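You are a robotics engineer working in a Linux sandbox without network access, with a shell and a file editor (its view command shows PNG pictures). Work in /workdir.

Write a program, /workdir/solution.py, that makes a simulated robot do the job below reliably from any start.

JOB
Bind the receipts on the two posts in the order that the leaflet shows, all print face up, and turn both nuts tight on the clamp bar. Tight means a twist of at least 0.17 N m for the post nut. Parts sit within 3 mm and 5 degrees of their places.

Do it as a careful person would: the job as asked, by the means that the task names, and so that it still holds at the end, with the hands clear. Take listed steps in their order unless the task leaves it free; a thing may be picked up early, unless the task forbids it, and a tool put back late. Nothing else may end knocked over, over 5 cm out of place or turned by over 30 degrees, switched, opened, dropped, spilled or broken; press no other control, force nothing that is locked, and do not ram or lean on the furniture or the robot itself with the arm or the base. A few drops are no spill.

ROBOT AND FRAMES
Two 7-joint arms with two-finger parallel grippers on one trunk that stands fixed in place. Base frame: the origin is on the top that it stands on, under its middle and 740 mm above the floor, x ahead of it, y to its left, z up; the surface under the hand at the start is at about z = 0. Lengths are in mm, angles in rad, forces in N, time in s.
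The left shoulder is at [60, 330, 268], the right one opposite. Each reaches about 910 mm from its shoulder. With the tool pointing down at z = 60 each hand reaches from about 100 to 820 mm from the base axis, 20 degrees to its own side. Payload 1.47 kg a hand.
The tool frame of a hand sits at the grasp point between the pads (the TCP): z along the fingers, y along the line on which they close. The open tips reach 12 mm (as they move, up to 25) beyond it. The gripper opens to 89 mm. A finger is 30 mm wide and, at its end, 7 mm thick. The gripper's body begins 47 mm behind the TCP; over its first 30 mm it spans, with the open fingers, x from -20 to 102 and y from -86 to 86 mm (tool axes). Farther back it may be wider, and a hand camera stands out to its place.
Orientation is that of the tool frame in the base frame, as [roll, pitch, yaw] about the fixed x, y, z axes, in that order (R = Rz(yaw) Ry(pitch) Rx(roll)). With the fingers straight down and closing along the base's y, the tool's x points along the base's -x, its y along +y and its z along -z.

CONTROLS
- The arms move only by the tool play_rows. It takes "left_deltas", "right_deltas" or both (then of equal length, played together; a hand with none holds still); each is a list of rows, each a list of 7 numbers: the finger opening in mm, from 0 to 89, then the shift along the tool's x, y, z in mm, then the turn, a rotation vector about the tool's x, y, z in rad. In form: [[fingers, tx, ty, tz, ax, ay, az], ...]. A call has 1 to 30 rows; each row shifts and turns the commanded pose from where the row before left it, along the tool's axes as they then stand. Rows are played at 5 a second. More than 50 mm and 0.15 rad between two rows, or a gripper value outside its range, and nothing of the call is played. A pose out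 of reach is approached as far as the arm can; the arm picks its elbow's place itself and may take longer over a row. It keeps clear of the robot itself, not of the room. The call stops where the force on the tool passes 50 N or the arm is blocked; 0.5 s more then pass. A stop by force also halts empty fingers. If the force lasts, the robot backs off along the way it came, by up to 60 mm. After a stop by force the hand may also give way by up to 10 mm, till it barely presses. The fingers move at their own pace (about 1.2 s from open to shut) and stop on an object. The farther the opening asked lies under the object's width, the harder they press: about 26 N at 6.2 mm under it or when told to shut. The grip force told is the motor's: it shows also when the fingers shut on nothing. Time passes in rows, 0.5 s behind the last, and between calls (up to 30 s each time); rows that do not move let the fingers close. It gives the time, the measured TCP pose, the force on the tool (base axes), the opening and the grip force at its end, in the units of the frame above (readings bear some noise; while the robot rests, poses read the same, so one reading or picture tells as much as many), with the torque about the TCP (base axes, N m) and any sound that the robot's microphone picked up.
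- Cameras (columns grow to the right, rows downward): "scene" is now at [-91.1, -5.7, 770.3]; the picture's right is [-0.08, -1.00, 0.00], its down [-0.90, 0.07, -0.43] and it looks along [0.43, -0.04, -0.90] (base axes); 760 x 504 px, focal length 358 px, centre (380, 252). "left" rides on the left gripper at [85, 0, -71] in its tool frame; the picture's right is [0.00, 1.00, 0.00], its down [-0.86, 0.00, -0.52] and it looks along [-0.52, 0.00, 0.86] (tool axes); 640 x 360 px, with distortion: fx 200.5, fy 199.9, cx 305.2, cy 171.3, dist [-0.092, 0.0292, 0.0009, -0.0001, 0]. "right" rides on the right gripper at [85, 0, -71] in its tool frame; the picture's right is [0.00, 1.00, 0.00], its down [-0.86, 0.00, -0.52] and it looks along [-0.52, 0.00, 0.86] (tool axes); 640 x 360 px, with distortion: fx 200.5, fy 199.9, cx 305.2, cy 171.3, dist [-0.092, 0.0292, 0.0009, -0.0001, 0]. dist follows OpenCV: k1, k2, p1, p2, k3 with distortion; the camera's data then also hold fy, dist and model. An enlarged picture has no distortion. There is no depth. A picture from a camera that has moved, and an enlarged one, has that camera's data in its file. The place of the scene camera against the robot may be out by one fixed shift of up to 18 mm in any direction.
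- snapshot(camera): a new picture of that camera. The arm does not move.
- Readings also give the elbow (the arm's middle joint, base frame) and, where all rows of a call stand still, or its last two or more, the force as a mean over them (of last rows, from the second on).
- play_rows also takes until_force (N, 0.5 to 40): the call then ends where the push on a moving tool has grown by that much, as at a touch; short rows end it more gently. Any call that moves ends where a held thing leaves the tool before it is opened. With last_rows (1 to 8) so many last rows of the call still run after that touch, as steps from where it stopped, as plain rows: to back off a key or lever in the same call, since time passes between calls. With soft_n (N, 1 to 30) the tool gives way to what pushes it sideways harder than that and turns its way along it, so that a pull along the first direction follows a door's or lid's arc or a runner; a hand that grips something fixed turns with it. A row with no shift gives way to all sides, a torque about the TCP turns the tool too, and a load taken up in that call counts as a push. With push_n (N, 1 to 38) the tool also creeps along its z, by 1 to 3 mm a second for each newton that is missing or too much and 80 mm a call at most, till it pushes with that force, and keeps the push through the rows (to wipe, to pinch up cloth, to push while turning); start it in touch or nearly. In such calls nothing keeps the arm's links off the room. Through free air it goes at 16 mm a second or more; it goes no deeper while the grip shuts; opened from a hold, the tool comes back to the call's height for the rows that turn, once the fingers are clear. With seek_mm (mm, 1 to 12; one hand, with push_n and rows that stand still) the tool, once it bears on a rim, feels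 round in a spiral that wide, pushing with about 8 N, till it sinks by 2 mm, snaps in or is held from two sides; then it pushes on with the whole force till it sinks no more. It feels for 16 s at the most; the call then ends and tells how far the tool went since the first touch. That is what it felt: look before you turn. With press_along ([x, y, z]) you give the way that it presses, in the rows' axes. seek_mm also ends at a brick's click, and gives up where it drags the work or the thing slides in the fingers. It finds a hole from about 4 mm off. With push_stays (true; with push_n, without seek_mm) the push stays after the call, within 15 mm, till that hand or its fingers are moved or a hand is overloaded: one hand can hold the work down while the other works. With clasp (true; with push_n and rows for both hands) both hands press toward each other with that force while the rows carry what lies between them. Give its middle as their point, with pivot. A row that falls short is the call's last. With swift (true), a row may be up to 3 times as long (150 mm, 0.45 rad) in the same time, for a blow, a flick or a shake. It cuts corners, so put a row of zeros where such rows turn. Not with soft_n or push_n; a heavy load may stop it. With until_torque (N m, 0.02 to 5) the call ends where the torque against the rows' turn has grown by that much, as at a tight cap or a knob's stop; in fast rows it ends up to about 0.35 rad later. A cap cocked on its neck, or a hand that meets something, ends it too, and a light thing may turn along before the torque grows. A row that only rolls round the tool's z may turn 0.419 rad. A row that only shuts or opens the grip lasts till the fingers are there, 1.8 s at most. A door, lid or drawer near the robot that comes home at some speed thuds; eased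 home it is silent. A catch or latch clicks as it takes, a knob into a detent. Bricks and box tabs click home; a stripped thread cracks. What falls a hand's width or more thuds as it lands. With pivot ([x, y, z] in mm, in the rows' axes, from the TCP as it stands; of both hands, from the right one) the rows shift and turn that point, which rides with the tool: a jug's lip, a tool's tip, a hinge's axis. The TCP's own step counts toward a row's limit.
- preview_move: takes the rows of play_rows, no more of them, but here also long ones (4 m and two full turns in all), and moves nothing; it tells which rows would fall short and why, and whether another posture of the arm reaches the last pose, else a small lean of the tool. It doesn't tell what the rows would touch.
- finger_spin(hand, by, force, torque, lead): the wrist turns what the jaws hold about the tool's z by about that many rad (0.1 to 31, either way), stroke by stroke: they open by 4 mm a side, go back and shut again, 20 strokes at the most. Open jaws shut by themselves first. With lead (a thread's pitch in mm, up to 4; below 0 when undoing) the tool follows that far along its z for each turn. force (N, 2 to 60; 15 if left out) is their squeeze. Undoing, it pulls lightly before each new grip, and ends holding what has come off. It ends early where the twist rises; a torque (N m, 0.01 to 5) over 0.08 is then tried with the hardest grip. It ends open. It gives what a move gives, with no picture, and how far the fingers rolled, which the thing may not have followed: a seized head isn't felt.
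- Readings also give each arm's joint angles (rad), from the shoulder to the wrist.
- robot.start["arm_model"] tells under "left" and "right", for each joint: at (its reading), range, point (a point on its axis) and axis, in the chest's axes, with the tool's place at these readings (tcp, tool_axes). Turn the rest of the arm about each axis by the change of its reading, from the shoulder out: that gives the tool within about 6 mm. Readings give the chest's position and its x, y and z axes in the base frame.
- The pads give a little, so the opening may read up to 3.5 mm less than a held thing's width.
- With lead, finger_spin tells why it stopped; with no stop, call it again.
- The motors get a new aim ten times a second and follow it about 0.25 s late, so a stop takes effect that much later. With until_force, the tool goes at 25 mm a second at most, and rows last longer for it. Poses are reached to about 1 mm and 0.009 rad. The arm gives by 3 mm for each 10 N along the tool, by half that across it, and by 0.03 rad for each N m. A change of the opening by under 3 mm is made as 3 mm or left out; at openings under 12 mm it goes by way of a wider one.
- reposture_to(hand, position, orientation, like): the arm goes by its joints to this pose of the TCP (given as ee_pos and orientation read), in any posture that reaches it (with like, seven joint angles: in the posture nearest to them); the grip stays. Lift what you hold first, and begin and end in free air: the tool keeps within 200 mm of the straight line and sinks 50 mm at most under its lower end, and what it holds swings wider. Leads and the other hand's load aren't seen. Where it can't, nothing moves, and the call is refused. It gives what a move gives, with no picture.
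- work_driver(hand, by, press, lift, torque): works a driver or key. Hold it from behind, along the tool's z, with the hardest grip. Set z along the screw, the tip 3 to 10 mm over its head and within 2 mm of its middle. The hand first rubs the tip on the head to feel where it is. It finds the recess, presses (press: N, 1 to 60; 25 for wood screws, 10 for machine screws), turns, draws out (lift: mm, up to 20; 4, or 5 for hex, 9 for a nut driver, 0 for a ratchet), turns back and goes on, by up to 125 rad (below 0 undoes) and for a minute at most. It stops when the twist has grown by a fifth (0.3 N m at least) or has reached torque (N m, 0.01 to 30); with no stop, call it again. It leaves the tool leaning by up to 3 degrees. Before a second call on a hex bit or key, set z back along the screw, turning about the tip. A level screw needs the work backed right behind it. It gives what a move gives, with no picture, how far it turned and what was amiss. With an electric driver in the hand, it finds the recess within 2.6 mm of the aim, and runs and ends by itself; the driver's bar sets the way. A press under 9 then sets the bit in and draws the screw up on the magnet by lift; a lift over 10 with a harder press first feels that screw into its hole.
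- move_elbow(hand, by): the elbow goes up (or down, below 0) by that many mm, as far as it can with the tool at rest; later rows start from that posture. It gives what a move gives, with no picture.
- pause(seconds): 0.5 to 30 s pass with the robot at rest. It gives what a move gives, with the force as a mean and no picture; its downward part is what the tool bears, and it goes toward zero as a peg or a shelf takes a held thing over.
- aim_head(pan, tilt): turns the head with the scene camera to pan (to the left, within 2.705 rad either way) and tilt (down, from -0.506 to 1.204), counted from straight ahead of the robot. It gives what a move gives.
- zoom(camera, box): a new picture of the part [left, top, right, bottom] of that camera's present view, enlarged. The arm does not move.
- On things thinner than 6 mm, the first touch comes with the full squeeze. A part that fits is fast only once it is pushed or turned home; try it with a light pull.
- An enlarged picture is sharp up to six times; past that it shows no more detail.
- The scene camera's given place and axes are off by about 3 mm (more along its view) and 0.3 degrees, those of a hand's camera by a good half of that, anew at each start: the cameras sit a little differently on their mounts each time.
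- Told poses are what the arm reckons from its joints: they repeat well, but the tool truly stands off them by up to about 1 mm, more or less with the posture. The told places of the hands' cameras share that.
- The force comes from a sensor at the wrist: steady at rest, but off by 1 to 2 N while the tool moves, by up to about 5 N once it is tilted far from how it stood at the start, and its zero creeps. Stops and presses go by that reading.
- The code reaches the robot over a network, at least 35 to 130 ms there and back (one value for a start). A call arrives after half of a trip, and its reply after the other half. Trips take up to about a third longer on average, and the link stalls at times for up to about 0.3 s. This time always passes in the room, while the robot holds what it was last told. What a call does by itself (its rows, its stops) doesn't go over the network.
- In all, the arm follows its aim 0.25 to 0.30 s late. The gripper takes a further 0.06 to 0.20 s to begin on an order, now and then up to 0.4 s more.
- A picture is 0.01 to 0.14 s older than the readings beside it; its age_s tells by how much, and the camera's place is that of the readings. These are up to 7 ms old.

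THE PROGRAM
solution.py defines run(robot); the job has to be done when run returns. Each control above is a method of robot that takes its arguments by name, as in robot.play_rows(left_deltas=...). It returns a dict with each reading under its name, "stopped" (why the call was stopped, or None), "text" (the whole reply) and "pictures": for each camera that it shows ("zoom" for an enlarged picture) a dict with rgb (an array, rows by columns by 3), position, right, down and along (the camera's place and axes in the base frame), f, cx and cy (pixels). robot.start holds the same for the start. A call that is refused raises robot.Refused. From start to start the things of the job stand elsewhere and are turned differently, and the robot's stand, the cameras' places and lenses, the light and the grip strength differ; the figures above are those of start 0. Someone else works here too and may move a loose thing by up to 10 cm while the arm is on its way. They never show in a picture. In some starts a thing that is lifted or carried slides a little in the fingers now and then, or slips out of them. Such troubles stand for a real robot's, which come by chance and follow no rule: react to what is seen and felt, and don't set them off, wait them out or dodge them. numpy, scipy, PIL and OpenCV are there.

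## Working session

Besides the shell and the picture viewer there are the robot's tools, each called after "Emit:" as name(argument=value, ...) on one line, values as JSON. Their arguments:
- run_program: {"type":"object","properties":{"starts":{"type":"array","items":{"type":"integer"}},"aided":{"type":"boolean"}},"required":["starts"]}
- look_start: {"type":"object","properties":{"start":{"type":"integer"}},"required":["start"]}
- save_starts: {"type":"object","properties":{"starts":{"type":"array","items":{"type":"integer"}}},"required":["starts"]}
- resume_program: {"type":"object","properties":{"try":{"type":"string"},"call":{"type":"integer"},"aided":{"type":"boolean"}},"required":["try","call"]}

Start 0 reads:
time: 0.0
left_ee_pos: [369.6, 128.0, 312.4]
left_orientation: [3.141, 0.0, -3.141]
left_ft_force: [0.0, 0.0, 0.0]
left_wrist_torque: [0.0, 0.0, 0.0]
left_grip_width: 88.8
left_grasp_force: 0.0
left_joint angles: [1.07, -0.41, -0.403, 2.164, -0.162, 1.36, -2.412]
left_elbow: [43.1, 404.0, 556.0]
right_ee_pos: [428.2, -175.1, 304.1]
right_orientation: [-3.142, 0.002, 3.141]
right_ft_force: [0.0, 0.0, 0.0]
right_wrist_torque: [0.0, 0.0, 0.0]
right_grip_width: 88.8
right_grasp_force: 0.0
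right_joint angles: [1.47, -0.469, -0.876, 2.087, -0.363, 1.379, -2.421]
right_elbow: [90.0, -435.9, 544.7]
chest position: [0.1, 0.1, 268.0]
chest axes: [[1.0, 0.0004, 0.0], [-0.0004, 1.0, 0.0], [0.0, 0.0, 1.0]]
head pan, tilt: [-0.082, 1.126]
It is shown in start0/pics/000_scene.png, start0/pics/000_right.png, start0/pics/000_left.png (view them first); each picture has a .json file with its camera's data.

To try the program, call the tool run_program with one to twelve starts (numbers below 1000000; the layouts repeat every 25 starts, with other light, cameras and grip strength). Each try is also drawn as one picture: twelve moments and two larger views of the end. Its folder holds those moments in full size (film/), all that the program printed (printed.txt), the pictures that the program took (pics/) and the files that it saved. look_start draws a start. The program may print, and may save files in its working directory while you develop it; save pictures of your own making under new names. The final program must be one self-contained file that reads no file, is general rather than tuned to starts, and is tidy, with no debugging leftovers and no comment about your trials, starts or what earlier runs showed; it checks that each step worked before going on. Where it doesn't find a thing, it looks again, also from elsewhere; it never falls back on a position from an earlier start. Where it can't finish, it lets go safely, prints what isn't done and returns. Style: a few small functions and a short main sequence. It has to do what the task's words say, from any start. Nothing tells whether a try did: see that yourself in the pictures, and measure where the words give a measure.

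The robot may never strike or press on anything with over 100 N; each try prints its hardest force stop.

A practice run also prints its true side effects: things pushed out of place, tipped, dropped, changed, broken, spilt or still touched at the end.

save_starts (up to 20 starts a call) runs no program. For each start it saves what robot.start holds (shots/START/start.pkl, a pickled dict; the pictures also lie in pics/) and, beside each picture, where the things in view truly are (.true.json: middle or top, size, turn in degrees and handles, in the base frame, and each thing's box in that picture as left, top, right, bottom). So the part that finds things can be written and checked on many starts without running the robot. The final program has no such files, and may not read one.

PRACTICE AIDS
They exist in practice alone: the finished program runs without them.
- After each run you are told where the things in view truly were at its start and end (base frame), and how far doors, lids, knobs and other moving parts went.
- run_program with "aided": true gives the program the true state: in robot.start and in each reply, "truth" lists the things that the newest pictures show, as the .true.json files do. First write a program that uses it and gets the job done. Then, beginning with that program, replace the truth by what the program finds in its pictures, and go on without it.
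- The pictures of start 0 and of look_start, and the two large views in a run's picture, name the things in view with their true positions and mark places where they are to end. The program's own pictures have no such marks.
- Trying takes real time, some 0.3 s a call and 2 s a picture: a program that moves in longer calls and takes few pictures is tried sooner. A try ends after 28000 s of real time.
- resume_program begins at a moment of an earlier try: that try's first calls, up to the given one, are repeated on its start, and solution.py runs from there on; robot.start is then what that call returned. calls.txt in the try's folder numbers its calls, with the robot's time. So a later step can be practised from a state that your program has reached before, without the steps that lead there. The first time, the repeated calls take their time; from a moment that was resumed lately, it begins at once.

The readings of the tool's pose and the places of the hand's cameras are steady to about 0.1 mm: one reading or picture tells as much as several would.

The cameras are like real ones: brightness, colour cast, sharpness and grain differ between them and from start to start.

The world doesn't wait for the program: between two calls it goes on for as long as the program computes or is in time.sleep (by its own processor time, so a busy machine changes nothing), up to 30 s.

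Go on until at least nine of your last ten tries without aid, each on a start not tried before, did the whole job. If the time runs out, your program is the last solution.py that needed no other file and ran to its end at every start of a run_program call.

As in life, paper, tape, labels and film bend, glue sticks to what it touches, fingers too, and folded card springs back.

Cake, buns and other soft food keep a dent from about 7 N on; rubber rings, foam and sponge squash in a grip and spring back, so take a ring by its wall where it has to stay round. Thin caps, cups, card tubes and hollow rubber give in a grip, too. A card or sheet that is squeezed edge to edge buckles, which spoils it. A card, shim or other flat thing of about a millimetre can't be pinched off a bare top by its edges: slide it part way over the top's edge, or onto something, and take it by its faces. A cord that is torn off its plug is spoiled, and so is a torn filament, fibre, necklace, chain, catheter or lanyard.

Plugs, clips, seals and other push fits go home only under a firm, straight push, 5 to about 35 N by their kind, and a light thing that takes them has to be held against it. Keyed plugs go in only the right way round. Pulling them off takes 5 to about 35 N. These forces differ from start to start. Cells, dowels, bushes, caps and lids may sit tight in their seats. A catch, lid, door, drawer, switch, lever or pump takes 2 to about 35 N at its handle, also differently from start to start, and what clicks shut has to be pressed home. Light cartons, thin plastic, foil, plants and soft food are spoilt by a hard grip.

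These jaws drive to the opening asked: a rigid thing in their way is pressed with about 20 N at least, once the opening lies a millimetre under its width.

```bash
cd /workdir; ls -laR . | head -60; nproc; free -g; python3 -c "import numpy, scipy, cv2, PIL; print(numpy.__version__, scipy.__version__, cv2.__version__, PIL.__version__)"; python3 --version
```

```text
.:
total 16
drwxr-xr-x  4 agent agent 4096 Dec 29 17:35 .
drwxr-xr-x 22 root  root  4096 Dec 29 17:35 ..
drwxr-xr-x  2 agent agent 4096 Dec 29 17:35 pics
drwxr-xr-x  3 agent agent 4096 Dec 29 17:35 start0

./pics:
total 8
drwxr-xr-x 2 agent agent 4096 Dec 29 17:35 .
drwxr-xr-x 4 agent agent 4096 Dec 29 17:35 ..

./start0:
total 12
drwxr-xr-x 3 agent agent 4096 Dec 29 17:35 .
drwxr-xr-x 4 agent agent 4096 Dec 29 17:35 ..
drwxr-xr-x 2 agent agent 4096 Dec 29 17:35 pics

./start0/pics:
total 1252
drwxr-xr-x 2 agent agent   4096 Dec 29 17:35 .
drwxr-xr-x 3 agent agent   4096 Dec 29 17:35 ..
-rw-r--r-- 1 agent agent    271 Jan  1  1970 000_left.json
-rw-r--r-- 1 agent agent 338201 Jan  1  1970 000_left.png
-rw-r--r-- 1 agent agent    271 Jan  1  1970 000_right.json
-rw-r--r-- 1 agent agent 291992 Jan  1  1970 000_right.png
-rw-r--r-- 1 agent agent    195 Jan  1  1970 000_scene.json
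-rw-r--r-- 1 agent agent 624122 Jan  1  1970 000_scene.png
2
               total        used        free      shared  buff/cache   available
Mem:               3           0           3           0           0           3
Swap:              0           0           0
2.3.5 1.16.1 4.12.0 12.3.0
Python 3.13.15
```

View /workdir/start0/pics/000_scene.png

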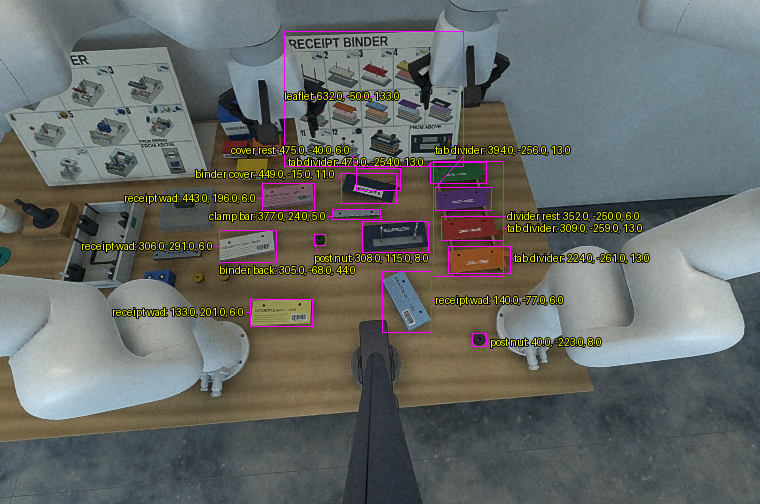

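View /workdir/start0/pics/000_right.png

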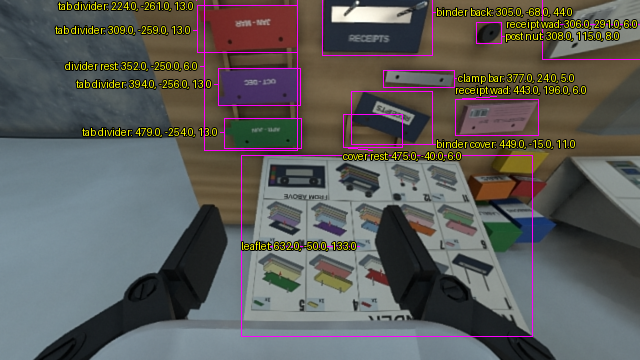

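View /workdir/start0/pics/000_left.png

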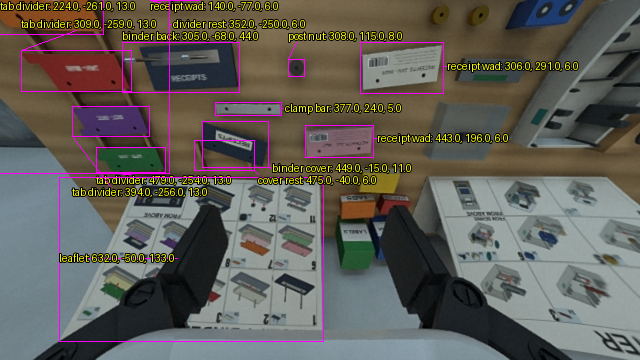

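Emit:
save_starts(starts=[0,1,2,3,4,5,6,7,8,9,10,11,12,13,14,15,16,17,18,19])

```text
shots/0: start.pkl, pics/000_scene.true.json, pics/000_right.true.json, pics/000_left.true.json
shots/1: start.pkl, pics/000_scene.true.json, pics/000_right.true.json, pics/000_left.true.json
shots/2: start.pkl, pics/000_scene.true.json, pics/000_right.true.json, pics/000_left.true.json
shots/3: start.pkl, pics/000_scene.true.json, pics/000_right.true.json, pics/000_left.true.json
shots/4: start.pkl, pics/000_scene.true.json, pics/000_right.true.json, pics/000_left.true.json
shots/5: start.pkl, pics/000_scene.true.json, pics/000_right.true.json, pics/000_left.true.json
shots/6: start.pkl, pics/000_scene.true.json, pics/000_right.true.json, pics/000_left.true.json
shots/7: start.pkl, pics/000_scene.true.json, pics/000_right.true.json, pics/000_left.true.json
shots/8: start.pkl, pics/000_scene.true.json, pics/000_right.true.json, pics/000_left.true.json
shots/9: start.pkl, pics/000_scene.true.json, pics/000_right.true.json, pics/000_left.true.json
shots/10: start.pkl, pics/000_scene.true.json, pics/000_right.true.json, pics/000_left.true.json
shots/11: start.pkl, pics/000_scene.true.json, pics/000_right.true.json, pics/000_left.true.json
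shots/12: start.pkl, pics/000_scene.true.json, pics/000_right.true.json, pics/000_left.true.json
shots/13: start.pkl, pics/000_scene.true.json, pics/000_right.true.json, pics/000_left.true.json
shots/14: start.pkl, pics/000_scene.true.json, pics/000_right.true.json, pics/000_left.true.json
shots/15: start.pkl, pics/000_scene.true.json, pics/000_right.true.json, pics/000_left.true.json
shots/16: start.pkl, pics/000_scene.true.json, pics/000_right.true.json, pics/000_left.true.json
shots/17: start.pkl, pics/000_scene.true.json, pics/000_right.true.json, pics/000_left.true.json
shots/18: start.pkl, pics/000_scene.true.json, pics/000_right.true.json, pics/000_left.true.json
shots/19: start.pkl, pics/000_scene.true.json, pics/000_right.true.json, pics/000_left.true.json
```

```bash
cd /workdir; cat start0/pics/*.json; ls shots shots/0 shots/0/pics; cat shots/0/pics/*scene.true.json
```

```text
{"position": [284.1, 127.7, 382.2], "right": [0.0009, 1.0, -0.0003], "down": [0.8555, -0.0007, 0.5178], "along": [0.5178, -0.0007, -0.8555], "f": 200.5, "cx": 305.2, "cy": 171.3, "fy": 199.9, "dist": [-0.092, 0.0292, 0.0009, -0.0001, 0], "model": "radial", "age_s": 0.03}{"position": [342.3, -175.8, 375.1], "right": [-0.0006, 1.0, -0.001], "down": [0.8551, 0.001, 0.5185], "along": [0.5185, -0.0006, -0.8551], "f": 200.5, "cx": 305.2, "cy": 171.3, "fy": 199.9, "dist": [-0.092, 0.0292, 0.0009, -0.0001, 0], "model": "radial", "age_s": 0.029}{"position": [-91.1, -5.7, 770.3], "right": [-0.0818, -0.9966, 0.0], "down": [-0.8995, 0.0738, -0.4305], "along": [0.4291, -0.0352, -0.9026], "f": 358.3, "cx": 380.0, "cy": 252.0, "age_s": 0.015}shots:
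0
1
10
11
12
13
14
15
16
17
18
19
2
3
4
5
6
7
8
9

shots/0:
pics
start.pkl

shots/0/pics:
000_left.json
000_left.png
000_left.true.json
000_right.json
000_right.png
000_right.true.json
000_scene.json
000_scene.png
000_scene.true.json
{"time_s": 0.0, "things": [{"name": "binder back", "centre": [305.0, -68.0, 44.0], "size": [156.0, 70.0, 87.0], "yaw": 91.0, "tilt": 0, "foot_top_z": [0.0, 87.0], "box": [362, 221, 428, 252]}, {"name": "receipt wad", "centre": [306.0, 291.0, 6.0], "size": [130.0, 55.0, 12.0], "yaw": -82.0, "tilt": 0, "foot_top_z": [0.0, 12.0], "box": [219, 230, 276, 262]}, {"name": "tab divider", "centre": [309.0, -259.0, 13.0], "size": [144.0, 55.0, 2.0], "yaw": -88.0, "tilt": 0, "foot_top_z": [12.0, 14.0], "box": [441, 216, 503, 240]}, {"name": "receipt wad", "centre": [133.0, 201.0, 6.0], "size": [130.0, 55.0, 12.0], "yaw": -93.0, "tilt": 0, "foot_top_z": [0.0, 12.0], "box": [250, 299, 312, 326]}, {"name": "tab divider", "centre": [479.0, -254.0, 13.0], "size": [144.0, 55.0, 2.0], "yaw": -88.0, "tilt": 0, "foot_top_z": [12.0, 14.0], "box": [430, 162, 486, 183]}, {"name": "receipt wad", "centre": [443.0, 196.0, 6.0], "size": [130.0, 55.0, 12.0], "yaw": -85.0, "tilt": 0, "foot_top_z": [0.0, 12.0], "box": [262, 183, 314, 210]}, {"name": "tab divider", "centre": [224.0, -261.0, 13.0], "size": [144.0, 55.0, 2.0], "yaw": -88.0, "tilt": 0, "foot_top_z": [12.0, 14.0], "box": [448, 246, 510, 273]}, {"name": "receipt wad", "centre": [140.0, -77.0, 6.0], "size": [130.0, 55.0, 12.0], "yaw": -158.0, "tilt": 0, "foot_top_z": [0.0, 12.0], "box": [382, 271, 431, 332]}, {"name": "tab divider", "centre": [394.0, -256.0, 13.0], "size": [144.0, 55.0, 2.0], "yaw": -88.0, "tilt": 0, "foot_top_z": [12.0, 14.0], "box": [435, 187, 491, 210]}, {"name": "binder cover", "centre": [449.0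, -15.0, 11.0], "size": [134.0, 57.0, 3.0], "yaw": -107.0, "tilt": 7, "foot_top_z": [0.0, 21.0], "box": [341, 173, 396, 203]}, {"name": "clamp bar", "centre": [377.0, 24.0, 5.0], "size": [120.0, 18.0, 9.0], "yaw": -91.0, "tilt": 0, "foot_top_z": [0.0, 9.0], "box": [332, 209, 380, 219]}, {"name": "post nut", "centre": [40.0, -223.0, 8.0], "size": [25.0, 25.0, 16.0], "yaw": 110.0, "tilt": 0, "foot_top_z": [0.0, 16.0], "box": [472, 333, 486, 346]}, {"name": "post nut", "centre": [308.0, 115.0, 8.0], "size": [25.0, 25.0, 16.0], "yaw": 137.0, "tilt": 0, "foot_top_z": [0.0, 16.0], "box": [314, 234, 325, 245]}, {"name": "divider rest", "centre": [352.0, -250.0, 6.0], "size": [112.0, 320.0, 12.0], "yaw": -88.0, "tilt": 0, "foot_top_z": [0.0, 12.0], "box": [433, 161, 503, 276]}, {"name": "leaflet", "centre": [632.0, -50.0, 133.0], "size": [420.0, 193.0, 265.0], "yaw": -92.0, "tilt": 0, "foot_top_z": [0.0, 265.0], "box": [284, 31, 463, 166]}, {"name": "cover rest", "centre": [475.0, -40.0, 6.0], "size": [112.0, 64.0, 12.0], "yaw": -90.0, "tilt": 0, "foot_top_z": [0.0, 12.0], "box": [356, 168, 400, 190]}]}
```

Emit:
save_starts(starts=[20,21,22,23,24,25,26,27,28,29,30,31,32,33,34,35,36,37,38,39])

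```text
shots/20: start.pkl, pics/000_scene.true.json, pics/000_right.true.json, pics/000_left.true.json
shots/21: start.pkl, pics/000_scene.true.json, pics/000_right.true.json, pics/000_left.true.json
shots/22: start.pkl, pics/000_scene.true.json, pics/000_right.true.json, pics/000_left.true.json
shots/23: start.pkl, pics/000_scene.true.json, pics/000_right.true.json, pics/000_left.true.json
shots/24: start.pkl, pics/000_scene.true.json, pics/000_right.true.json, pics/000_left.true.json
shots/25: start.pkl, pics/000_scene.true.json, pics/000_right.true.json, pics/000_left.true.json
shots/26: start.pkl, pics/000_scene.true.json, pics/000_right.true.json, pics/000_left.true.json
shots/27: start.pkl, pics/000_scene.true.json, pics/000_right.true.json, pics/000_left.true.json
shots/28: start.pkl, pics/000_scene.true.json, pics/000_right.true.json, pics/000_left.true.json
shots/29: start.pkl, pics/000_scene.true.json, pics/000_right.true.json, pics/000_left.true.json
shots/30: start.pkl, pics/000_scene.true.json, pics/000_right.true.json, pics/000_left.true.json
shots/31: start.pkl, pics/000_scene.true.json, pics/000_right.true.json, pics/000_left.true.json
shots/32: start.pkl, pics/000_scene.true.json, pics/000_right.true.json, pics/000_left.true.json
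shots/33: start.pkl, pics/000_scene.true.json, pics/000_right.true.json, pics/000_left.true.json
shots/34: start.pkl, pics/000_scene.true.json, pics/000_right.true.json, pics/000_left.true.json
shots/35: start.pkl, pics/000_scene.true.json, pics/000_right.true.json, pics/000_left.true.json
shots/36: start.pkl, pics/000_scene.true.json, pics/000_right.true.json, pics/000_left.true.json
shots/37: start.pkl, pics/000_scene.true.json, pics/000_right.true.json, pics/000_left.true.json
shots/38: start.pkl, pics/000_scene.true.json, pics/000_right.true.json, pics/000_left.true.json
shots/39: start.pkl, pics/000_scene.true.json, pics/000_right.true.json, pics/000_left.true.json
```

```bash
cd /workdir; python3 -c "
import pickle
s=pickle.load(open('shots/0/start.pkl','rb'))
for k,v in s.items():
    if k=='pictures':
        for c,p in v.items(): print(c,{a:(b.shape if hasattr(b,'shape') and b.ndim>1 else b) for a,b in p.items()})
    else: print(k,repr(v))
"
mkdir -p view
python3 -c "
import pickle,cv2,numpy as np
for g in range(0,20,4):
    ims=[pickle.load(open(f'shots/{i}/start.pkl','rb'))['pictures']['scene']['rgb'] for i in range(g,g+4)]
    im=np.vstack([np.hstack(ims[:2]),np.hstack(ims[2:])])
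    cv2.imwrite(f'view/s{g}.png',im[:,:,::-1])
"
```

```text
stopped None
text 'time: 0.0\nleft_ee_pos: [369.6, 128.0, 312.4]\nleft_orientation: [3.141, 0.0, -3.141]\nleft_ft_force: [0.0, 0.0, 0.0]\nleft_wrist_torque: [0.0, 0.0, 0.0]\nleft_grip_width: 88.8\nleft_grasp_force: 0.0\nleft_joint angles: [1.07, -0.41, -0.403, 2.164, -0.162, 1.36, -2.412]\nleft_elbow: [43.1, 404.0, 556.0]\nright_ee_pos: [428.2, -175.1, 304.1]\nright_orientation: [-3.142, 0.002, 3.141]\nright_ft_force: [0.0, 0.0, 0.0]\nright_wrist_torque: [0.0, 0.0, 0.0]\nright_grip_width: 88.8\nright_grasp_force: 0.0\nright_joint angles: [1.47, -0.469, -0.876, 2.087, -0.363, 1.379, -2.421]\nright_elbow: [90.0, -435.9, 544.7]\nchest position: [0.1, 0.1, 268.0]\nchest axes: [[1.0, 0.0004, 0.0], [-0.0004, 1.0, 0.0], [0.0, 0.0, 1.0]]\nhead pan, tilt: [-0.082, 1.126]'
time 0.0
left_ee_pos [369.6, 128.0, 312.4]
left_orientation [3.141, 0.0, -3.141]
left_ft_force [0.0, 0.0, 0.0]
left_wrist_torque [0.0, 0.0, 0.0]
left_grip_width 88.8
left_grasp_force 0.0
left_joint angles [1.07, -0.41, -0.403, 2.164, -0.162, 1.36, -2.412]
left_elbow [43.1, 404.0, 556.0]
right_ee_pos [428.2, -175.1, 304.1]
right_orientation [-3.142, 0.002, 3.141]
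right_ft_force [0.0, 0.0, 0.0]
right_wrist_torque [0.0, 0.0, 0.0]
right_grip_width 88.8
right_grasp_force 0.0
right_joint angles [1.47, -0.469, -0.876, 2.087, -0.363, 1.379, -2.421]
right_elbow [90.0, -435.9, 544.7]
chest position [0.1, 0.1, 268.0]
chest axes [[1.0, 0.0004, 0.0], [-0.0004, 1.0, 0.0], [0.0, 0.0, 1.0]]
head pan, tilt [-0.082, 1.126]
scene {'position': array([-91.1,  -5.7, 770.3]), 'right': array([-0.0818, -0.9966,  0.    ]), 'down': array([-0.8995,  0.0738, -0.4305]), 'along': array([ 0.4291, -0.0352, -0.9026]), 'f': 358.3, 'cx': 380.0, 'cy': 252.0, 'age_s': 0.015, 'rgb': (504, 760, 3)}
right {'position': array([ 342.3, -175.8,  375.1]), 'right': array([-6.e-04,  1.e+00, -1.e-03]), 'down': array([0.8551, 0.001 , 0.5185]), 'along': array([ 5.185e-01, -6.000e-04, -8.551e-01]), 'f': 200.5, 'cx': 305.2, 'cy': 171.3, 'fy': 199.9, 'dist': array([-0.092 ,  0.0292,  0.0009, -0.0001,  0.    ]), 'model': 'radial', 'age_s': 0.029, 'rgb': (360, 640, 3)}
left {'position': array([284.1, 127.7, 382.2]), 'right': array([ 9.e-04,  1.e+00, -3.e-04]), 'down': array([ 8.555e-01, -7.000e-04,  5.178e-01]), 'along': array([ 5.178e-01, -7.000e-04, -8.555e-01]), 'f': 200.5, 'cx': 305.2, 'cy': 171.3, 'fy': 199.9, 'dist': array([-0.092 ,  0.0292,  0.0009, -0.0001,  0.    ]), 'model': 'radial', 'age_s': 0.03, 'rgb': (360, 640, 3)}
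arm_model {'left': {'at': [1.06989, -0.40998, -0.40387, 2.16456, -0.16144, 1.35909, -2.41222], 'range': [[-3.05433, 3.05433], [-2.02458, 2.05949], [-3.05433, 3.05433], [-0.05236, 3.15905], [-3.05433, 3.05433], [-1.65806, 3.10669], [-3.05433, 3.05433]], 'point': [[60.0, 330.0, 0.0], [60.0, 330.0, 0.0], [3.9, 432.4, 268.8], [43.3, 403.5, 288.0], [313.0, 178.7, 291.1], [313.0, 178.7, 291.1], [369.7, 127.9, 194.1]], 'axis': [[0.0, 0.0, -1.0], [0.8772, 0.4802, 0.0], [0.1914, -0.3496, -0.9172], [0.6335, 0.7577, -0.1566], [-0.7285, 0.6523, 0.2094], [0.6672, 0.7449, 0.0006], [-0.0009, 0.0, 1.0]], 'slides': [False, False, False, False, False, False, False], 'tcp': [369.8, 127.9, 44.3], 'tool_axes': [[-1.0, 0.001, -0.0009], [0.001, 1.0, 0.0], [0.0009, 0.0, -1.0]]}, 'right': {'at': [1.46957, -0.46932, -0.87616, 2.08829, -0.3632, 1.37916, -2.42007], 'range': [[-3.05433, 3.05433], [-2.02458, 2.05949], [-3.05433, 3.05433], [-0.05236, 3.15905], [-3.05433, 3.05433], [-1.65806, 3.10669], [-3.05433, 3.05433]], 'point': [[60.0, -330.0, 0.0], [60.0, -330.0, 0.0], [46.6, -461.9, 261.3], [89.8, -436.1, 276.5], [370.6, -225.5, 282.8], [370.6, -225.5, 282.8], [427.8, -175.3, 185.9]], 'axis': [[0.0, 0.0, 1.0], [-0.9949, 0.1011, 0.0], [-0.0457, -0.45, 0.8918], [-0.5676, 0.7464, 0.3475], [0.7371, 0.6487, -0.1895], [-0.6609, 0.7505, -0.0015], [0.0017, -0.0005, -1.0]], 'slides': [False, False, False, False, False, False, False], 'tcp': [428.1, -175.3, 36.1], 'tool_axes': [[-1.0, -0.0005, -0.0017], [-0.0005, 1.0, -0.0005], [0.0017, -0.0005, -1.0]]}}
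```

View /workdir/view/s0.png

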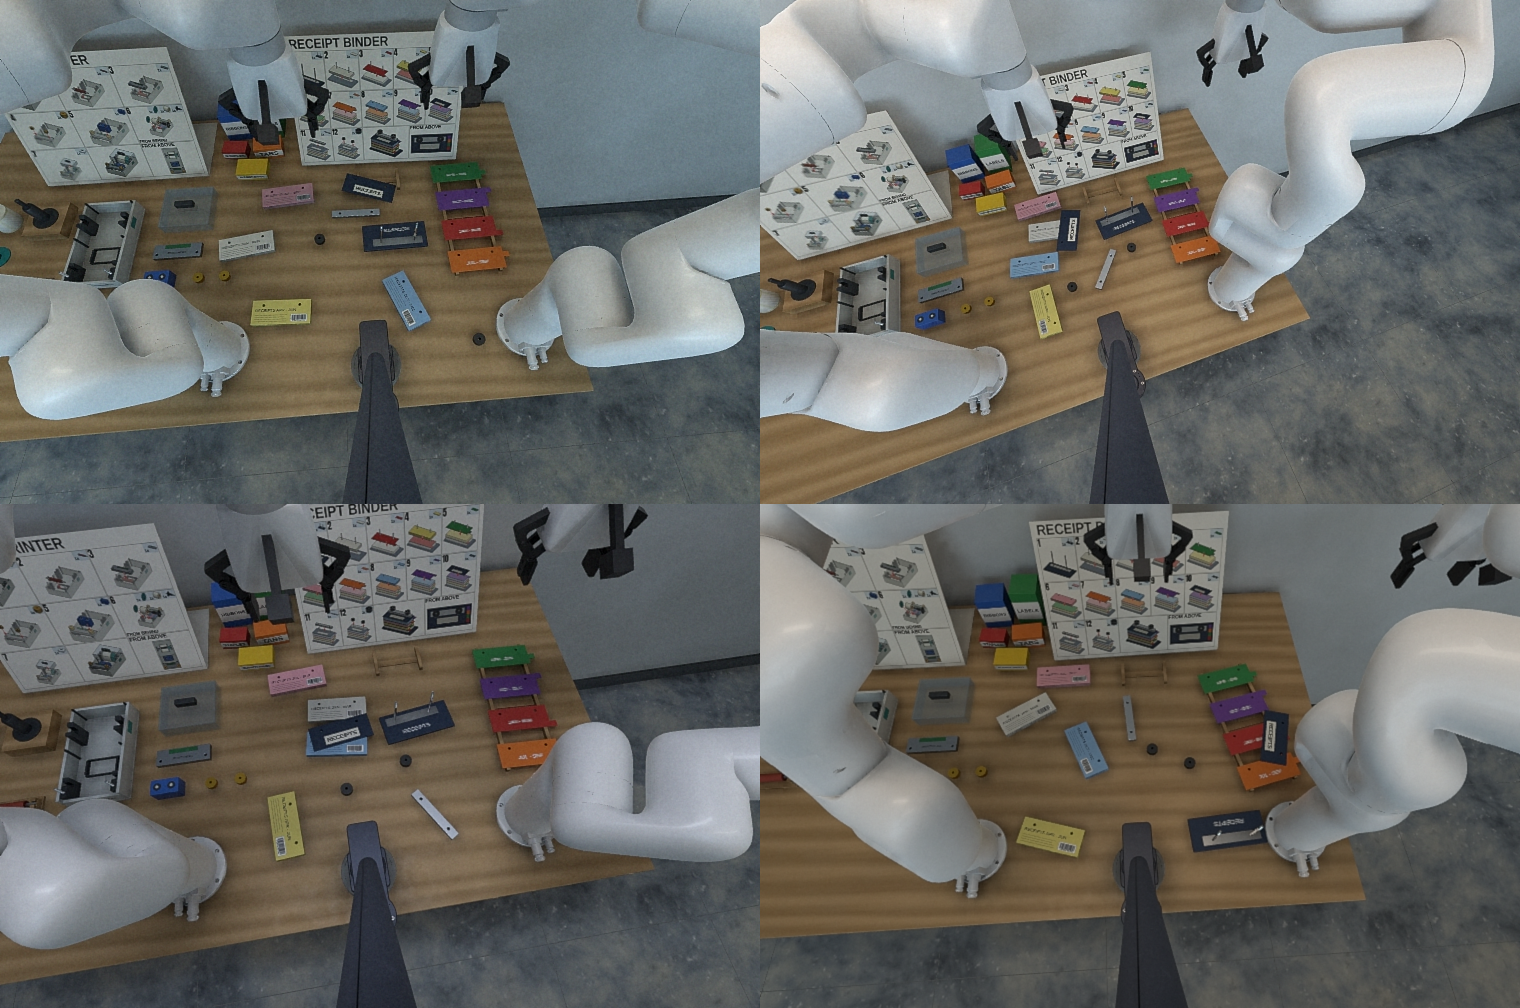

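View /workdir/view/s4.png

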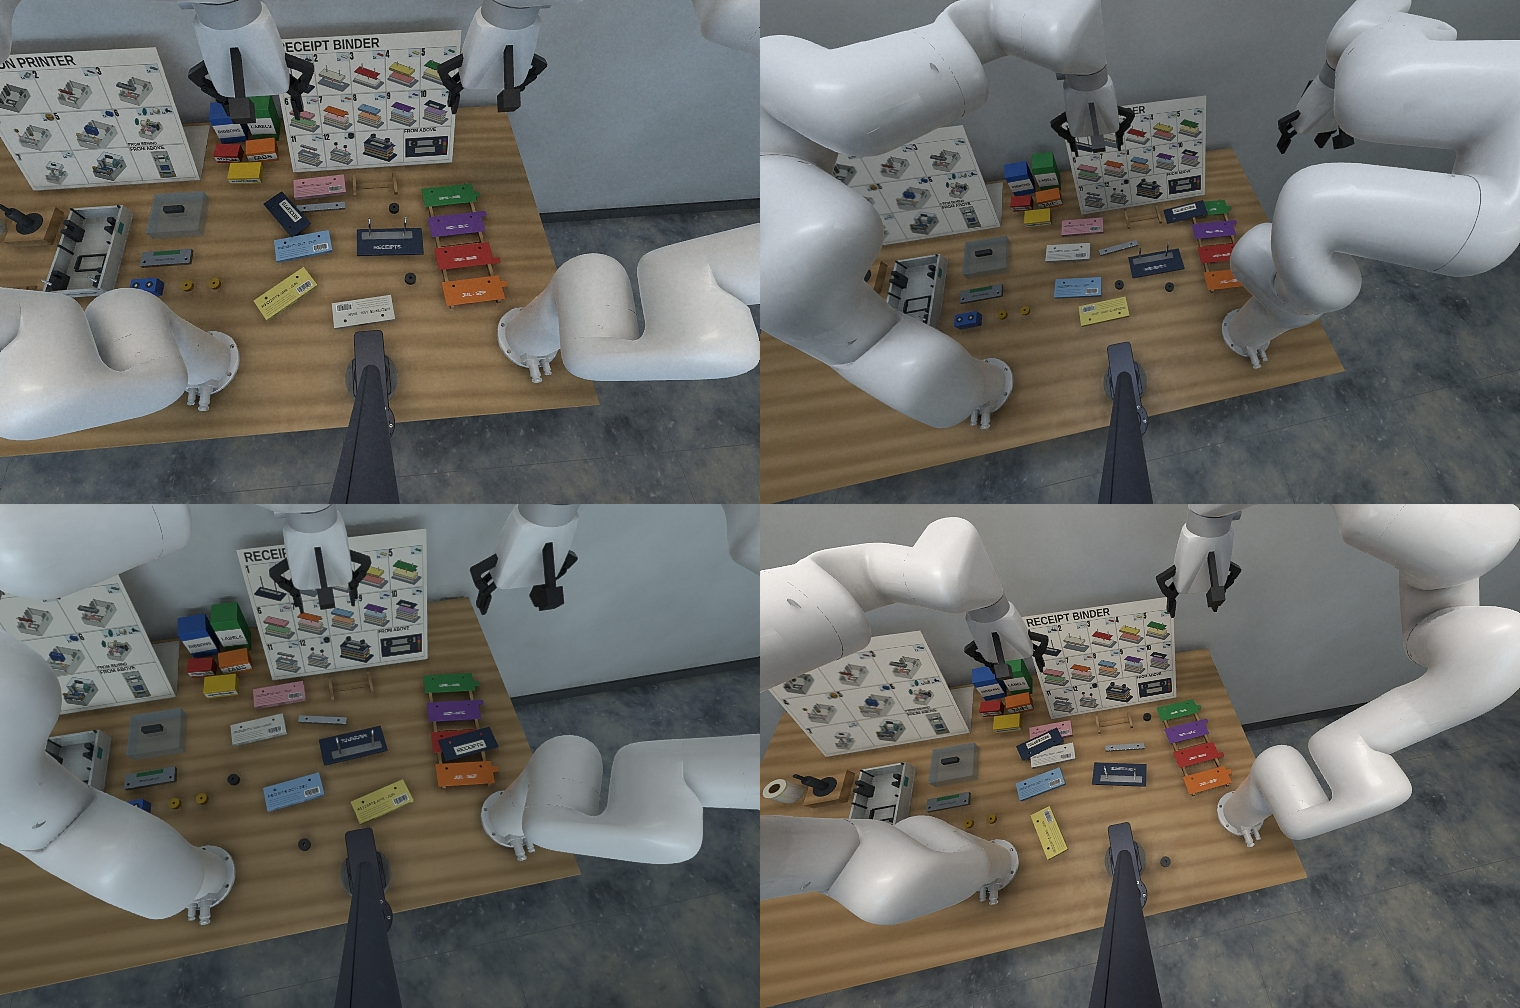

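View /workdir/view/s8.png

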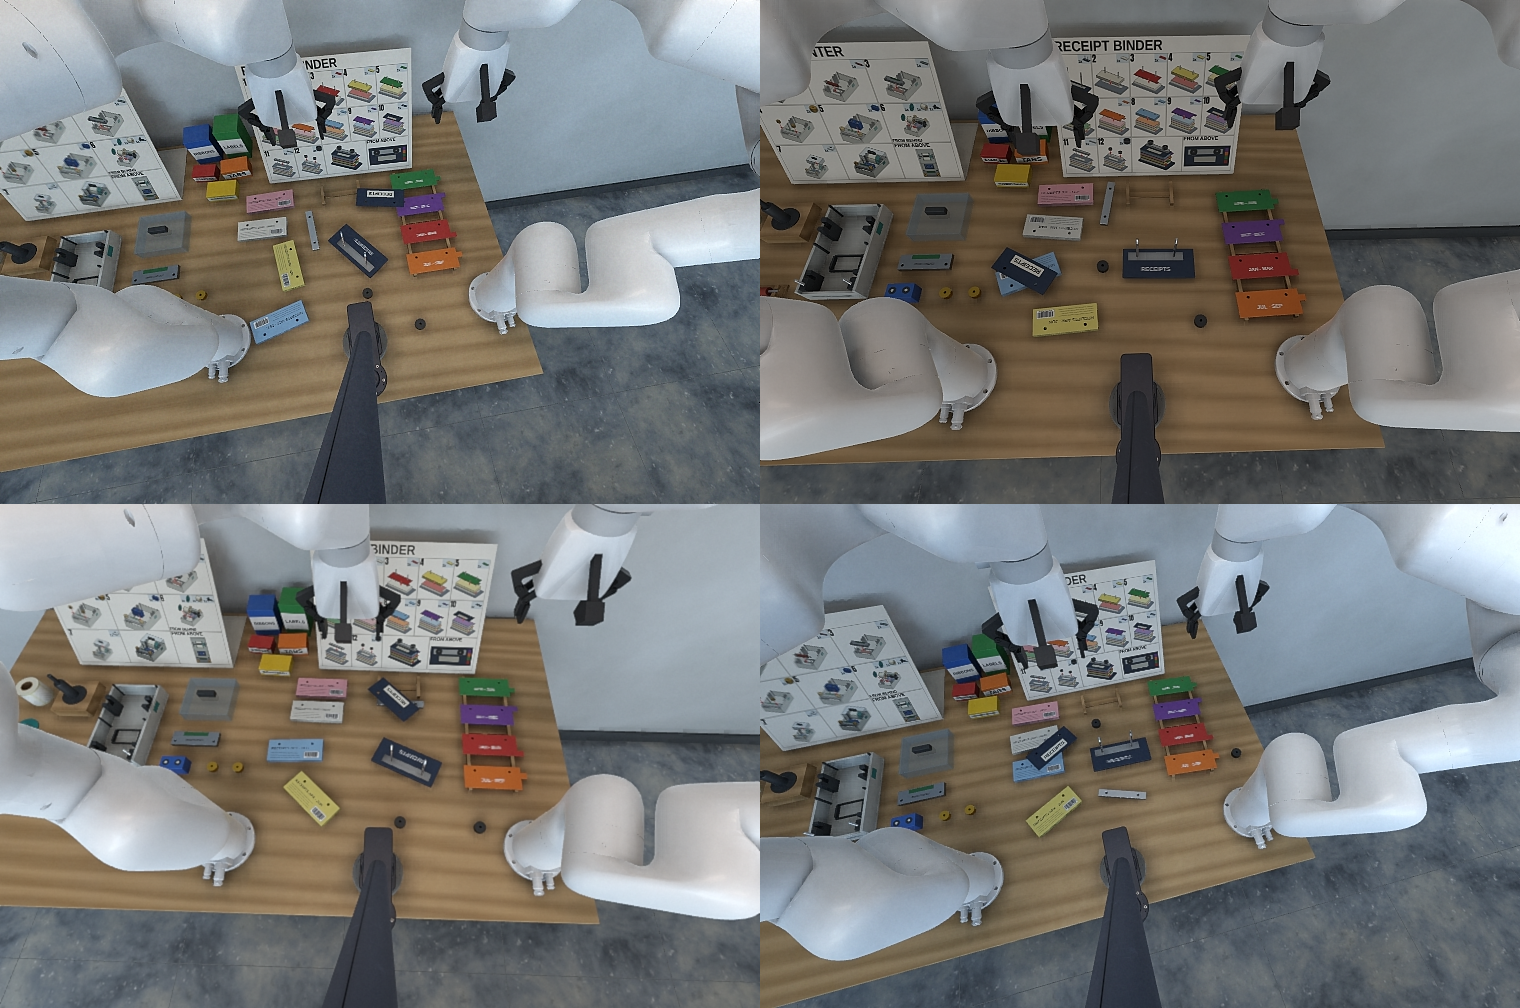

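```bash
cd /workdir; python3 -c "
import pickle,cv2,numpy as np,json
for g in (12,18):
    ims=[pickle.load(open(f'shots/{i}/start.pkl','rb'))['pictures']['scene']['rgb'][100:420,130:630] for i in range(g,g+(6 if g==12 else 9))]
    im=np.vstack([np.hstack(ims[k:k+3]) for k in range(0,len(ims),3)])
    cv2.imwrite(f'view/t{g}.png',im[:,:,::-1])
for i in range(27):
    T={}
    th=json.load(open(f'shots/{i}/pics/000_scene.true.json'))['things']
    print(i,' | '.join('%s %d,%d,%d y%d%s'%(t['name'].split()[-1][:4] if 'rest' not in t['name'] else t['name'][0]+'R',*t['centre'],t['yaw'],' t%d'%t['tilt'] if t['tilt'] else '') for t in th))
"
```

```text
0 back 305,-68,44 y91 | wad 306,291,6 y-82 | divi 309,-259,13 y-88 | wad 133,201,6 y-93 | divi 479,-254,13 y-88 | wad 443,196,6 y-85 | divi 224,-261,13 y-88 | wad 140,-77,6 y-158 | divi 394,-256,13 y-88 | cove 449,-15,11 y-107 t7 | bar 377,24,5 y-91 | nut 40,-223,8 y110 | nut 308,115,8 y137 | dR 352,-250,6 y-88 | leaf 632,-50,133 y-92 | cR 475,-40,6 y-90
1 back 351,-122,44 y-85 | wad 388,88,6 y-100 | divi 279,-296,13 y-94 | wad 159,152,6 y-178 | divi 449,-306,13 y-94 | wad 484,111,6 y-87 | divi 194,-290,13 y-94 | wad 295,155,6 y-100 | divi 364,-301,13 y-94 | cove 370,40,14 y-19 | bar 221,-28,5 y-37 | nut 198,71,8 y76 | nut 258,-115,8 y-63 | cR 475,-90,6 y-90 | leaf 627,-107,133 y-90 | dR 322,-291,6 y-94
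2 back 305,-153,44 y-82 | wad 364,18,6 y-95 | divi 273,-384,13 y-93 | wad 117,149,6 y-175 | divi 442,-393,13 y-93 | wad 458,101,6 y-86 | divi 188,-380,13 y-93 | wad 279,28,6 y-98 | divi 358,-388,13 y-93 | cove 303,16,14 y-82 | bar 93,-146,5 y-149 | nut 214,-111,8 y-170 | nut 171,21,8 y-59 | dR 316,-379,6 y-93 | nut 230,235,8 y-90 | cR 475,-140,6 y-90
3 back 69,-188,44 y94 | wad 373,245,6 y-61 | divi 279,-286,13 y-77 | wad 78,177,6 y-106 | divi 444,-247,13 y-77 | wad 477,160,6 y-89 | divi 196,-305,13 y-77 | wad 272,105,6 y-158 | divi 362,-266,13 y-77 | cove 275,-328,15 y165 | bar 350,2,5 y4 | nut 262,-45,8 y35 | nut 224,-127,8 y-94 | leaf 631,-23,133 y-89 | cR 475,-40,6 y-90 | dR 319,-269,6 y-77
4 back 307,-63,44 y-93 | wad 141,9,6 y94 | divi 253,-237,13 y-87 | wad 196,177,6 y-56 | divi 423,-229,13 y-87 | wad 478,101,6 y-87 | divi 168,-241,13 y-87 | wad 311,140,6 y-82 | divi 338,-233,13 y-87 | cove 403,182,9 y35 t6 | bar 417,98,5 y-89 | nut 208,-100,8 y20 | nut 397,-82,8 y-35 | dR 296,-228,6 y-87 | leaf 629,-40,133 y-90 | cR 475,-40,6 y-90
5 back 304,-145,44 y-90 | wad 389,108,6 y-98 | divi 295,-347,13 y-95 | wad 187,27,6 y91 | divi 465,-361,13 y-95 | wad 475,55,6 y-96 | divi 211,-341,13 y-95 | wad 270,89,6 y-98 | divi 380,-354,13 y-95 | cove 464,-278,13 y89 t10 | bar 377,-44,5 y97 | nut 220,-164,8 y-135 | nut 254,-26,8 y-102 | leaf 623,-155,133 y-90 | cR 475,-140,6 y-90 | dR 339,-344,6 y-95
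6 back 302,-19,44 y94 | wad 388,203,6 y-85 | divi 261,-278,13 y-97 | wad 149,-61,6 y-76 | divi 430,-299,13 y-97 | wad 481,145,6 y-89 | divi 177,-268,13 y-97 | wad 210,131,6 y-83 | divi 346,-288,13 y-97 | cove 250,-290,15 y-85 | bar 385,45,5 y-104 | nut 264,265,8 y116 | nut 85,119,8 y-162 | leaf 625,-51,133 y-91 | cR 475,-40,6 y-90 | dR 305,-276,6 y-97
7 back 241,-26,44 y76 | wad 342,160,6 y-88 | divi 255,-270,13 y-86 | wad 114,186,6 y17 | divi 424,-257,13 y-86 | wad 427,160,6 y-89 | divi 170,-277,13 y-86 | wad 256,201,6 y-79 | divi 340,-264,13 y-86 | cove 387,194,14 y109 | bar 327,-58,5 y-97 | nut -21,-98,8 y-76 | nut 419,-148,8 y36 | cart 548,250,20 y-86 | cart 482,290,13 y-93 | cart 632,245,55 y-92
8 back 240,-14,44 y38 | wad 342,233,6 y-92 | divi 261,-208,13 y-90 | wad 226,169,6 y-171 | divi 431,-209,13 y-90 | wad 427,210,6 y-89 | divi 176,-208,13 y-90 | wad 84,197,6 y106 | divi 346,-209,13 y-90 | cove 385,-98,14 y78 t1 | bar 318,101,5 y5 | nut 118,-22,8 y-91 | nut 23,-134,8 y-2 | leaf 582,-2,133 y-92 | cR 425,10,6 y-90 | dR 304,-201,6 y-90
9 back 290,-52,44 y-91 | wad 387,183,6 y84 | divi 276,-278,13 y-87 | wad 167,142,6 y95 | divi 446,-270,13 y-87 | wad 477,160,6 y-89 | divi 191,-282,13 y-87 | wad 272,228,6 y112 | divi 361,-274,13 y-87 | cove 277,236,14 y61 | bar 451,60,5 y-8 | nut 283,69,8 y-39 | nut 157,-131,8 y-55 | dR 319,-269,6 y-87 | leaf 629,-40,133 y-90 | cR 475,-40,6 y-90
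10 back 259,-60,44 y65 | wad 391,166,6 y-91 | divi 306,-267,13 y-91 | wad 161,155,6 y-132 | divi 476,-270,13 y-91 | wad 464,161,6 y-91 | divi 221,-265,13 y-91 | wad 280,207,6 y-88 | divi 391,-268,13 y-91 | cove 432,-26,12 y45 t2 | bar 423,-44,5 y87 | nut 103,-218,8 y-116 | nut 110,-45,8 y36 | cR 475,-40,6 y-90 | leaf 625,-36,133 y-91 | dR 349,-260,6 y-91
11 back 292,-57,44 y-91 | wad 392,160,6 y-88 | divi 305,-244,13 y-95 | wad 177,135,6 y-60 | divi 474,-257,13 y-95 | wad 479,151,6 y-93 | divi 220,-237,13 y-95 | wad 307,160,6 y-91 | divi 390,-250,13 y-95 | cove 353,118,14 y-58 | bar 180,-37,5 y-108 | nut 401,-11,8 y25 | nut 217,-357,8 y-160 | dR 348,-240,6 y-95 | cR 475,-40,6 y-90 | leaf 629,-40,133 y-90
12 back 317,-342,44 y-85 | wad 390,-122,6 y-92 | divi 169,-552,13 y-111 | wad 111,-149,6 y86 | divi 328,-613,13 y-111 | wad 473,-134,6 y88 | divi 90,-521,13 y-111 | wad 231,-105,6 y-61 | divi 248,-582,13 y-111 | cove 161,-476,15 y-26 | bar 401,-309,5 y-88 | nut 155,-330,8 y178 | nut 225,-309,8 y95 | dR 212,-561,6 y-111 | cart 532,-10,13 y-93 | nut 230,35,8 y-90
13 back 306,44,44 y84 | wad 351,216,6 y-91 | divi 253,-237,13 y-85 | wad 7,147,6 y15 | divi 422,-223,13 y-85 | wad 425,191,6 y-89 | divi 168,-244,13 y-85 | wad 189,221,6 y-121 | divi 338,-230,13 y-85 | cove 203,-202,15 y-79 | bar 63,-123,5 y-139 | nut 98,1,8 y-113 | nut 218,60,8 y13 | cR 425,10,6 y-90 | leaf 581,-4,133 y-91 | dR 295,-227,6 y-85
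14 back 234,-293,44 y168 | wad 384,-5,6 y94 | divi 290,-472,13 y-105 | wad 239,0,6 y-91 | divi 454,-516,13 y-105 | wad 474,-53,6 y-95 | divi 207,-450,13 y-105 | wad 1,-139,6 y-72 | divi 372,-494,13 y-105 | cove 262,2,14 y47 | bar 378,-185,5 y-114 | nut 353,-315,8 y-2 | nut 263,-203,8 y-30 | dR 333,-477,6 y-105 | cart 532,90,13 y-93 | cart 598,50,20 y-86
15 back 323,-72,44 y-88 | wad 384,121,6 y-95 | divi 307,-252,13 y-90 | wad 229,-76,6 y95 | divi 477,-252,13 y-90 | wad 471,105,6 y-99 | divi 222,-252,13 y-90 | wad 269,182,6 y-70 | divi 392,-252,13 y-90 | cove 256,191,14 y68 | bar 399,-93,5 y-76 | nut 155,-41,8 y-92 | nut 116,-141,8 y-90 | dR 350,-245,6 y-90 | cR 475,-40,6 y-90 | leaf 635,-34,133 y-91
16 back 305,31,44 y83 | wad 345,228,6 y-94 | divi 251,-177,13 y-96 | wad 112,136,6 y-92 | divi 420,-196,13 y-96 | wad 425,200,6 y-87 | divi 166,-168,13 y-96 | wad 239,233,6 y-85 | divi 335,-187,13 y-96 | cove 426,-260,15 y-167 | bar 204,21,5 y-112 | nut 111,6,8 y-43 | nut 90,-186,8 y60 | leaf 579,10,133 y-90 | cR 425,10,6 y-90 | cart 548,300,20 y-86
17 back 194,-17,44 y-34 | wad 344,231,6 y-93 | divi 251,-185,13 y-92 | wad 204,135,6 y175 | divi 421,-190,13 y-92 | wad 423,200,6 y-95 | divi 166,-182,13 y-92 | wad 235,281,6 y122 | divi 336,-188,13 y-92 | cove 379,-184,15 y-109 | bar 374,101,5 y174 | nut 197,-304,8 y-111 | nut 21,111,8 y-25 | dR 294,-179,6 y-92 | leaf 579,27,133 y-88 | cR 425,10,6 y-90
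18 back 325,-52,44 y138 | wad 329,87,6 y-4 | divi 270,-238,13 y-91 | wad 177,202,6 y52 | divi 440,-242,13 y-92 | wad 460,102,6 y-80 | divi 185,-236,13 y-91 | wad 319,236,6 y64 | divi 355,-240,13 y-91 | cove 479,-325,11 y96 t15 | bar 130,-3,5 y72 | nut 196,52,8 y162 | nut 486,-135,8 y10 | leaf 629,-29,133 y-89 | cR 475,-40,6 y-90 | dR 313,-232,6 y-91
19 back 274,-62,44 y-64 | wad 404,151,6 y-92 | divi 307,-302,13 y-90 | wad 81,128,6 y62 | divi 477,-302,13 y-90 | wad 482,89,6 y-88 | divi 222,-302,13 y-90 | wad 253,115,6 y-79 | divi 392,-302,13 y-90 | cove 427,-293,15 y-16 | bar 101,-36,5 y-88 | nut 154,-231,8 y-143 | nut 159,-57,8 y-51 | leaf 629,-73,133 y-90 | cR 475,-90,6 y-90 | dR 350,-295,6 y-90
20 back 336,-80,44 y-101 | wad 385,146,6 y-89 | divi 289,-361,13 y-69 | wad 179,-22,6 y122 | divi 448,-301,13 y-69 | wad 477,110,6 y-89 | divi 209,-391,13 y-69 | wad 289,103,6 y-98 | divi 369,-331,13 y-69 | cove 433,166,14 y-75 | bar 155,-146,5 y-164 | nut 380,38,8 y76 | nut 38,-184,8 y126 | leaf 627,-131,133 y-89 | cR 475,-90,6 y-90 | dR 327,-339,6 y-69
21 back 216,-320,44 y-68 | wad 344,-84,6 y-84 | divi 169,-539,13 y-87 | wad 66,-198,6 y-178 | divi 339,-531,13 y-87 | wad 434,-105,6 y-94 | divi 84,-543,13 y-87 | wad 201,-54,6 y-74 | divi 254,-535,13 y-87 | cove 272,-569,15 y155 | bar 326,-313,5 y-94 | nut 377,-385,8 y-38 | nut 254,-162,8 y175 | cart 632,-5,55 y-92 | cart 548,0,20 y-86 | cart 482,40,13 y-93
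22 back 295,33,44 y101 | wad 340,200,6 y-83 | divi 239,-218,13 y-95 | wad 104,147,6 y115 | divi 409,-232,13 y-95 | wad 434,201,6 y-97 | divi 155,-210,13 y-95 | wad 224,252,6 y-86 | divi 324,-225,13 y-95 | cove 325,-291,15 y-145 | bar 365,-95,5 y19 | nut 260,157,8 y-85 | nut 83,-73,8 y52 | dR 283,-214,6 y-95 | cR 425,10,6 y-90 | leaf 584,22,133 y-90
23 back 325,-19,44 y-88 | wad 314,166,6 y-34 | divi 307,-209,13 y-92 | wad 139,-16,6 y153 | divi 477,-214,13 y-92 | wad 459,127,6 y-69 | divi 222,-207,13 y-92 | wad 110,207,6 y-2 | divi 392,-212,13 y-92 | cove 149,-32,14 y-154 | bar 395,-57,5 y-83 | nut 136,78,8 y-143 | nut 153,-223,8 y-179 | leaf 629,-40,133 y-90 | cR 475,-40,6 y-90 | dR 350,-204,6 y-92
24 back 334,-267,44 y0 | wad 382,-25,6 y-93 | divi 267,-475,13 y-93 | wad 227,-72,6 y-104 | divi 437,-484,13 y-93 | wad 483,-85,6 y-95 | divi 182,-471,13 y-93 | wad 96,-169,6 y147 | divi 352,-480,13 y-93 | cove 376,-453,15 y-139 | bar 395,-372,9 y-176 t90 | nut 317,-160,8 y167 | nut 378,-150,8 y33 | dR 310,-470,6 y-93 | cart 532,90,13 y-93 | cart 598,50,20 y-86
25 back 305,-68,44 y91 | wad 306,291,6 y-82 | divi 309,-259,13 y-88 | wad 133,201,6 y-93 | divi 479,-254,13 y-88 | wad 443,196,6 y-85 | divi 224,-261,13 y-88 | wad 140,-77,6 y-158 | divi 394,-256,13 y-88 | cove 449,-15,11 y-107 t7 | bar 377,24,5 y-91 | nut 40,-223,8 y110 | nut 308,115,8 y137 | dR 352,-250,6 y-88 | cR 475,-40,6 y-90 | leaf 632,-50,133 y-92
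26 back 351,-122,44 y-85 | wad 388,88,6 y-100 | divi 279,-296,13 y-94 | wad 159,152,6 y-178 | divi 449,-306,13 y-94 | wad 484,111,6 y-87 | divi 194,-290,13 y-94 | wad 295,155,6 y-100 | divi 364,-301,13 y-94 | cove 370,40,14 y-19 | bar 221,-28,5 y-37 | nut 198,71,8 y76 | nut 258,-115,8 y-63 | dR 322,-291,6 y-94 | leaf 627,-107,133 y-90 | cart 682,195,55 y-92
```

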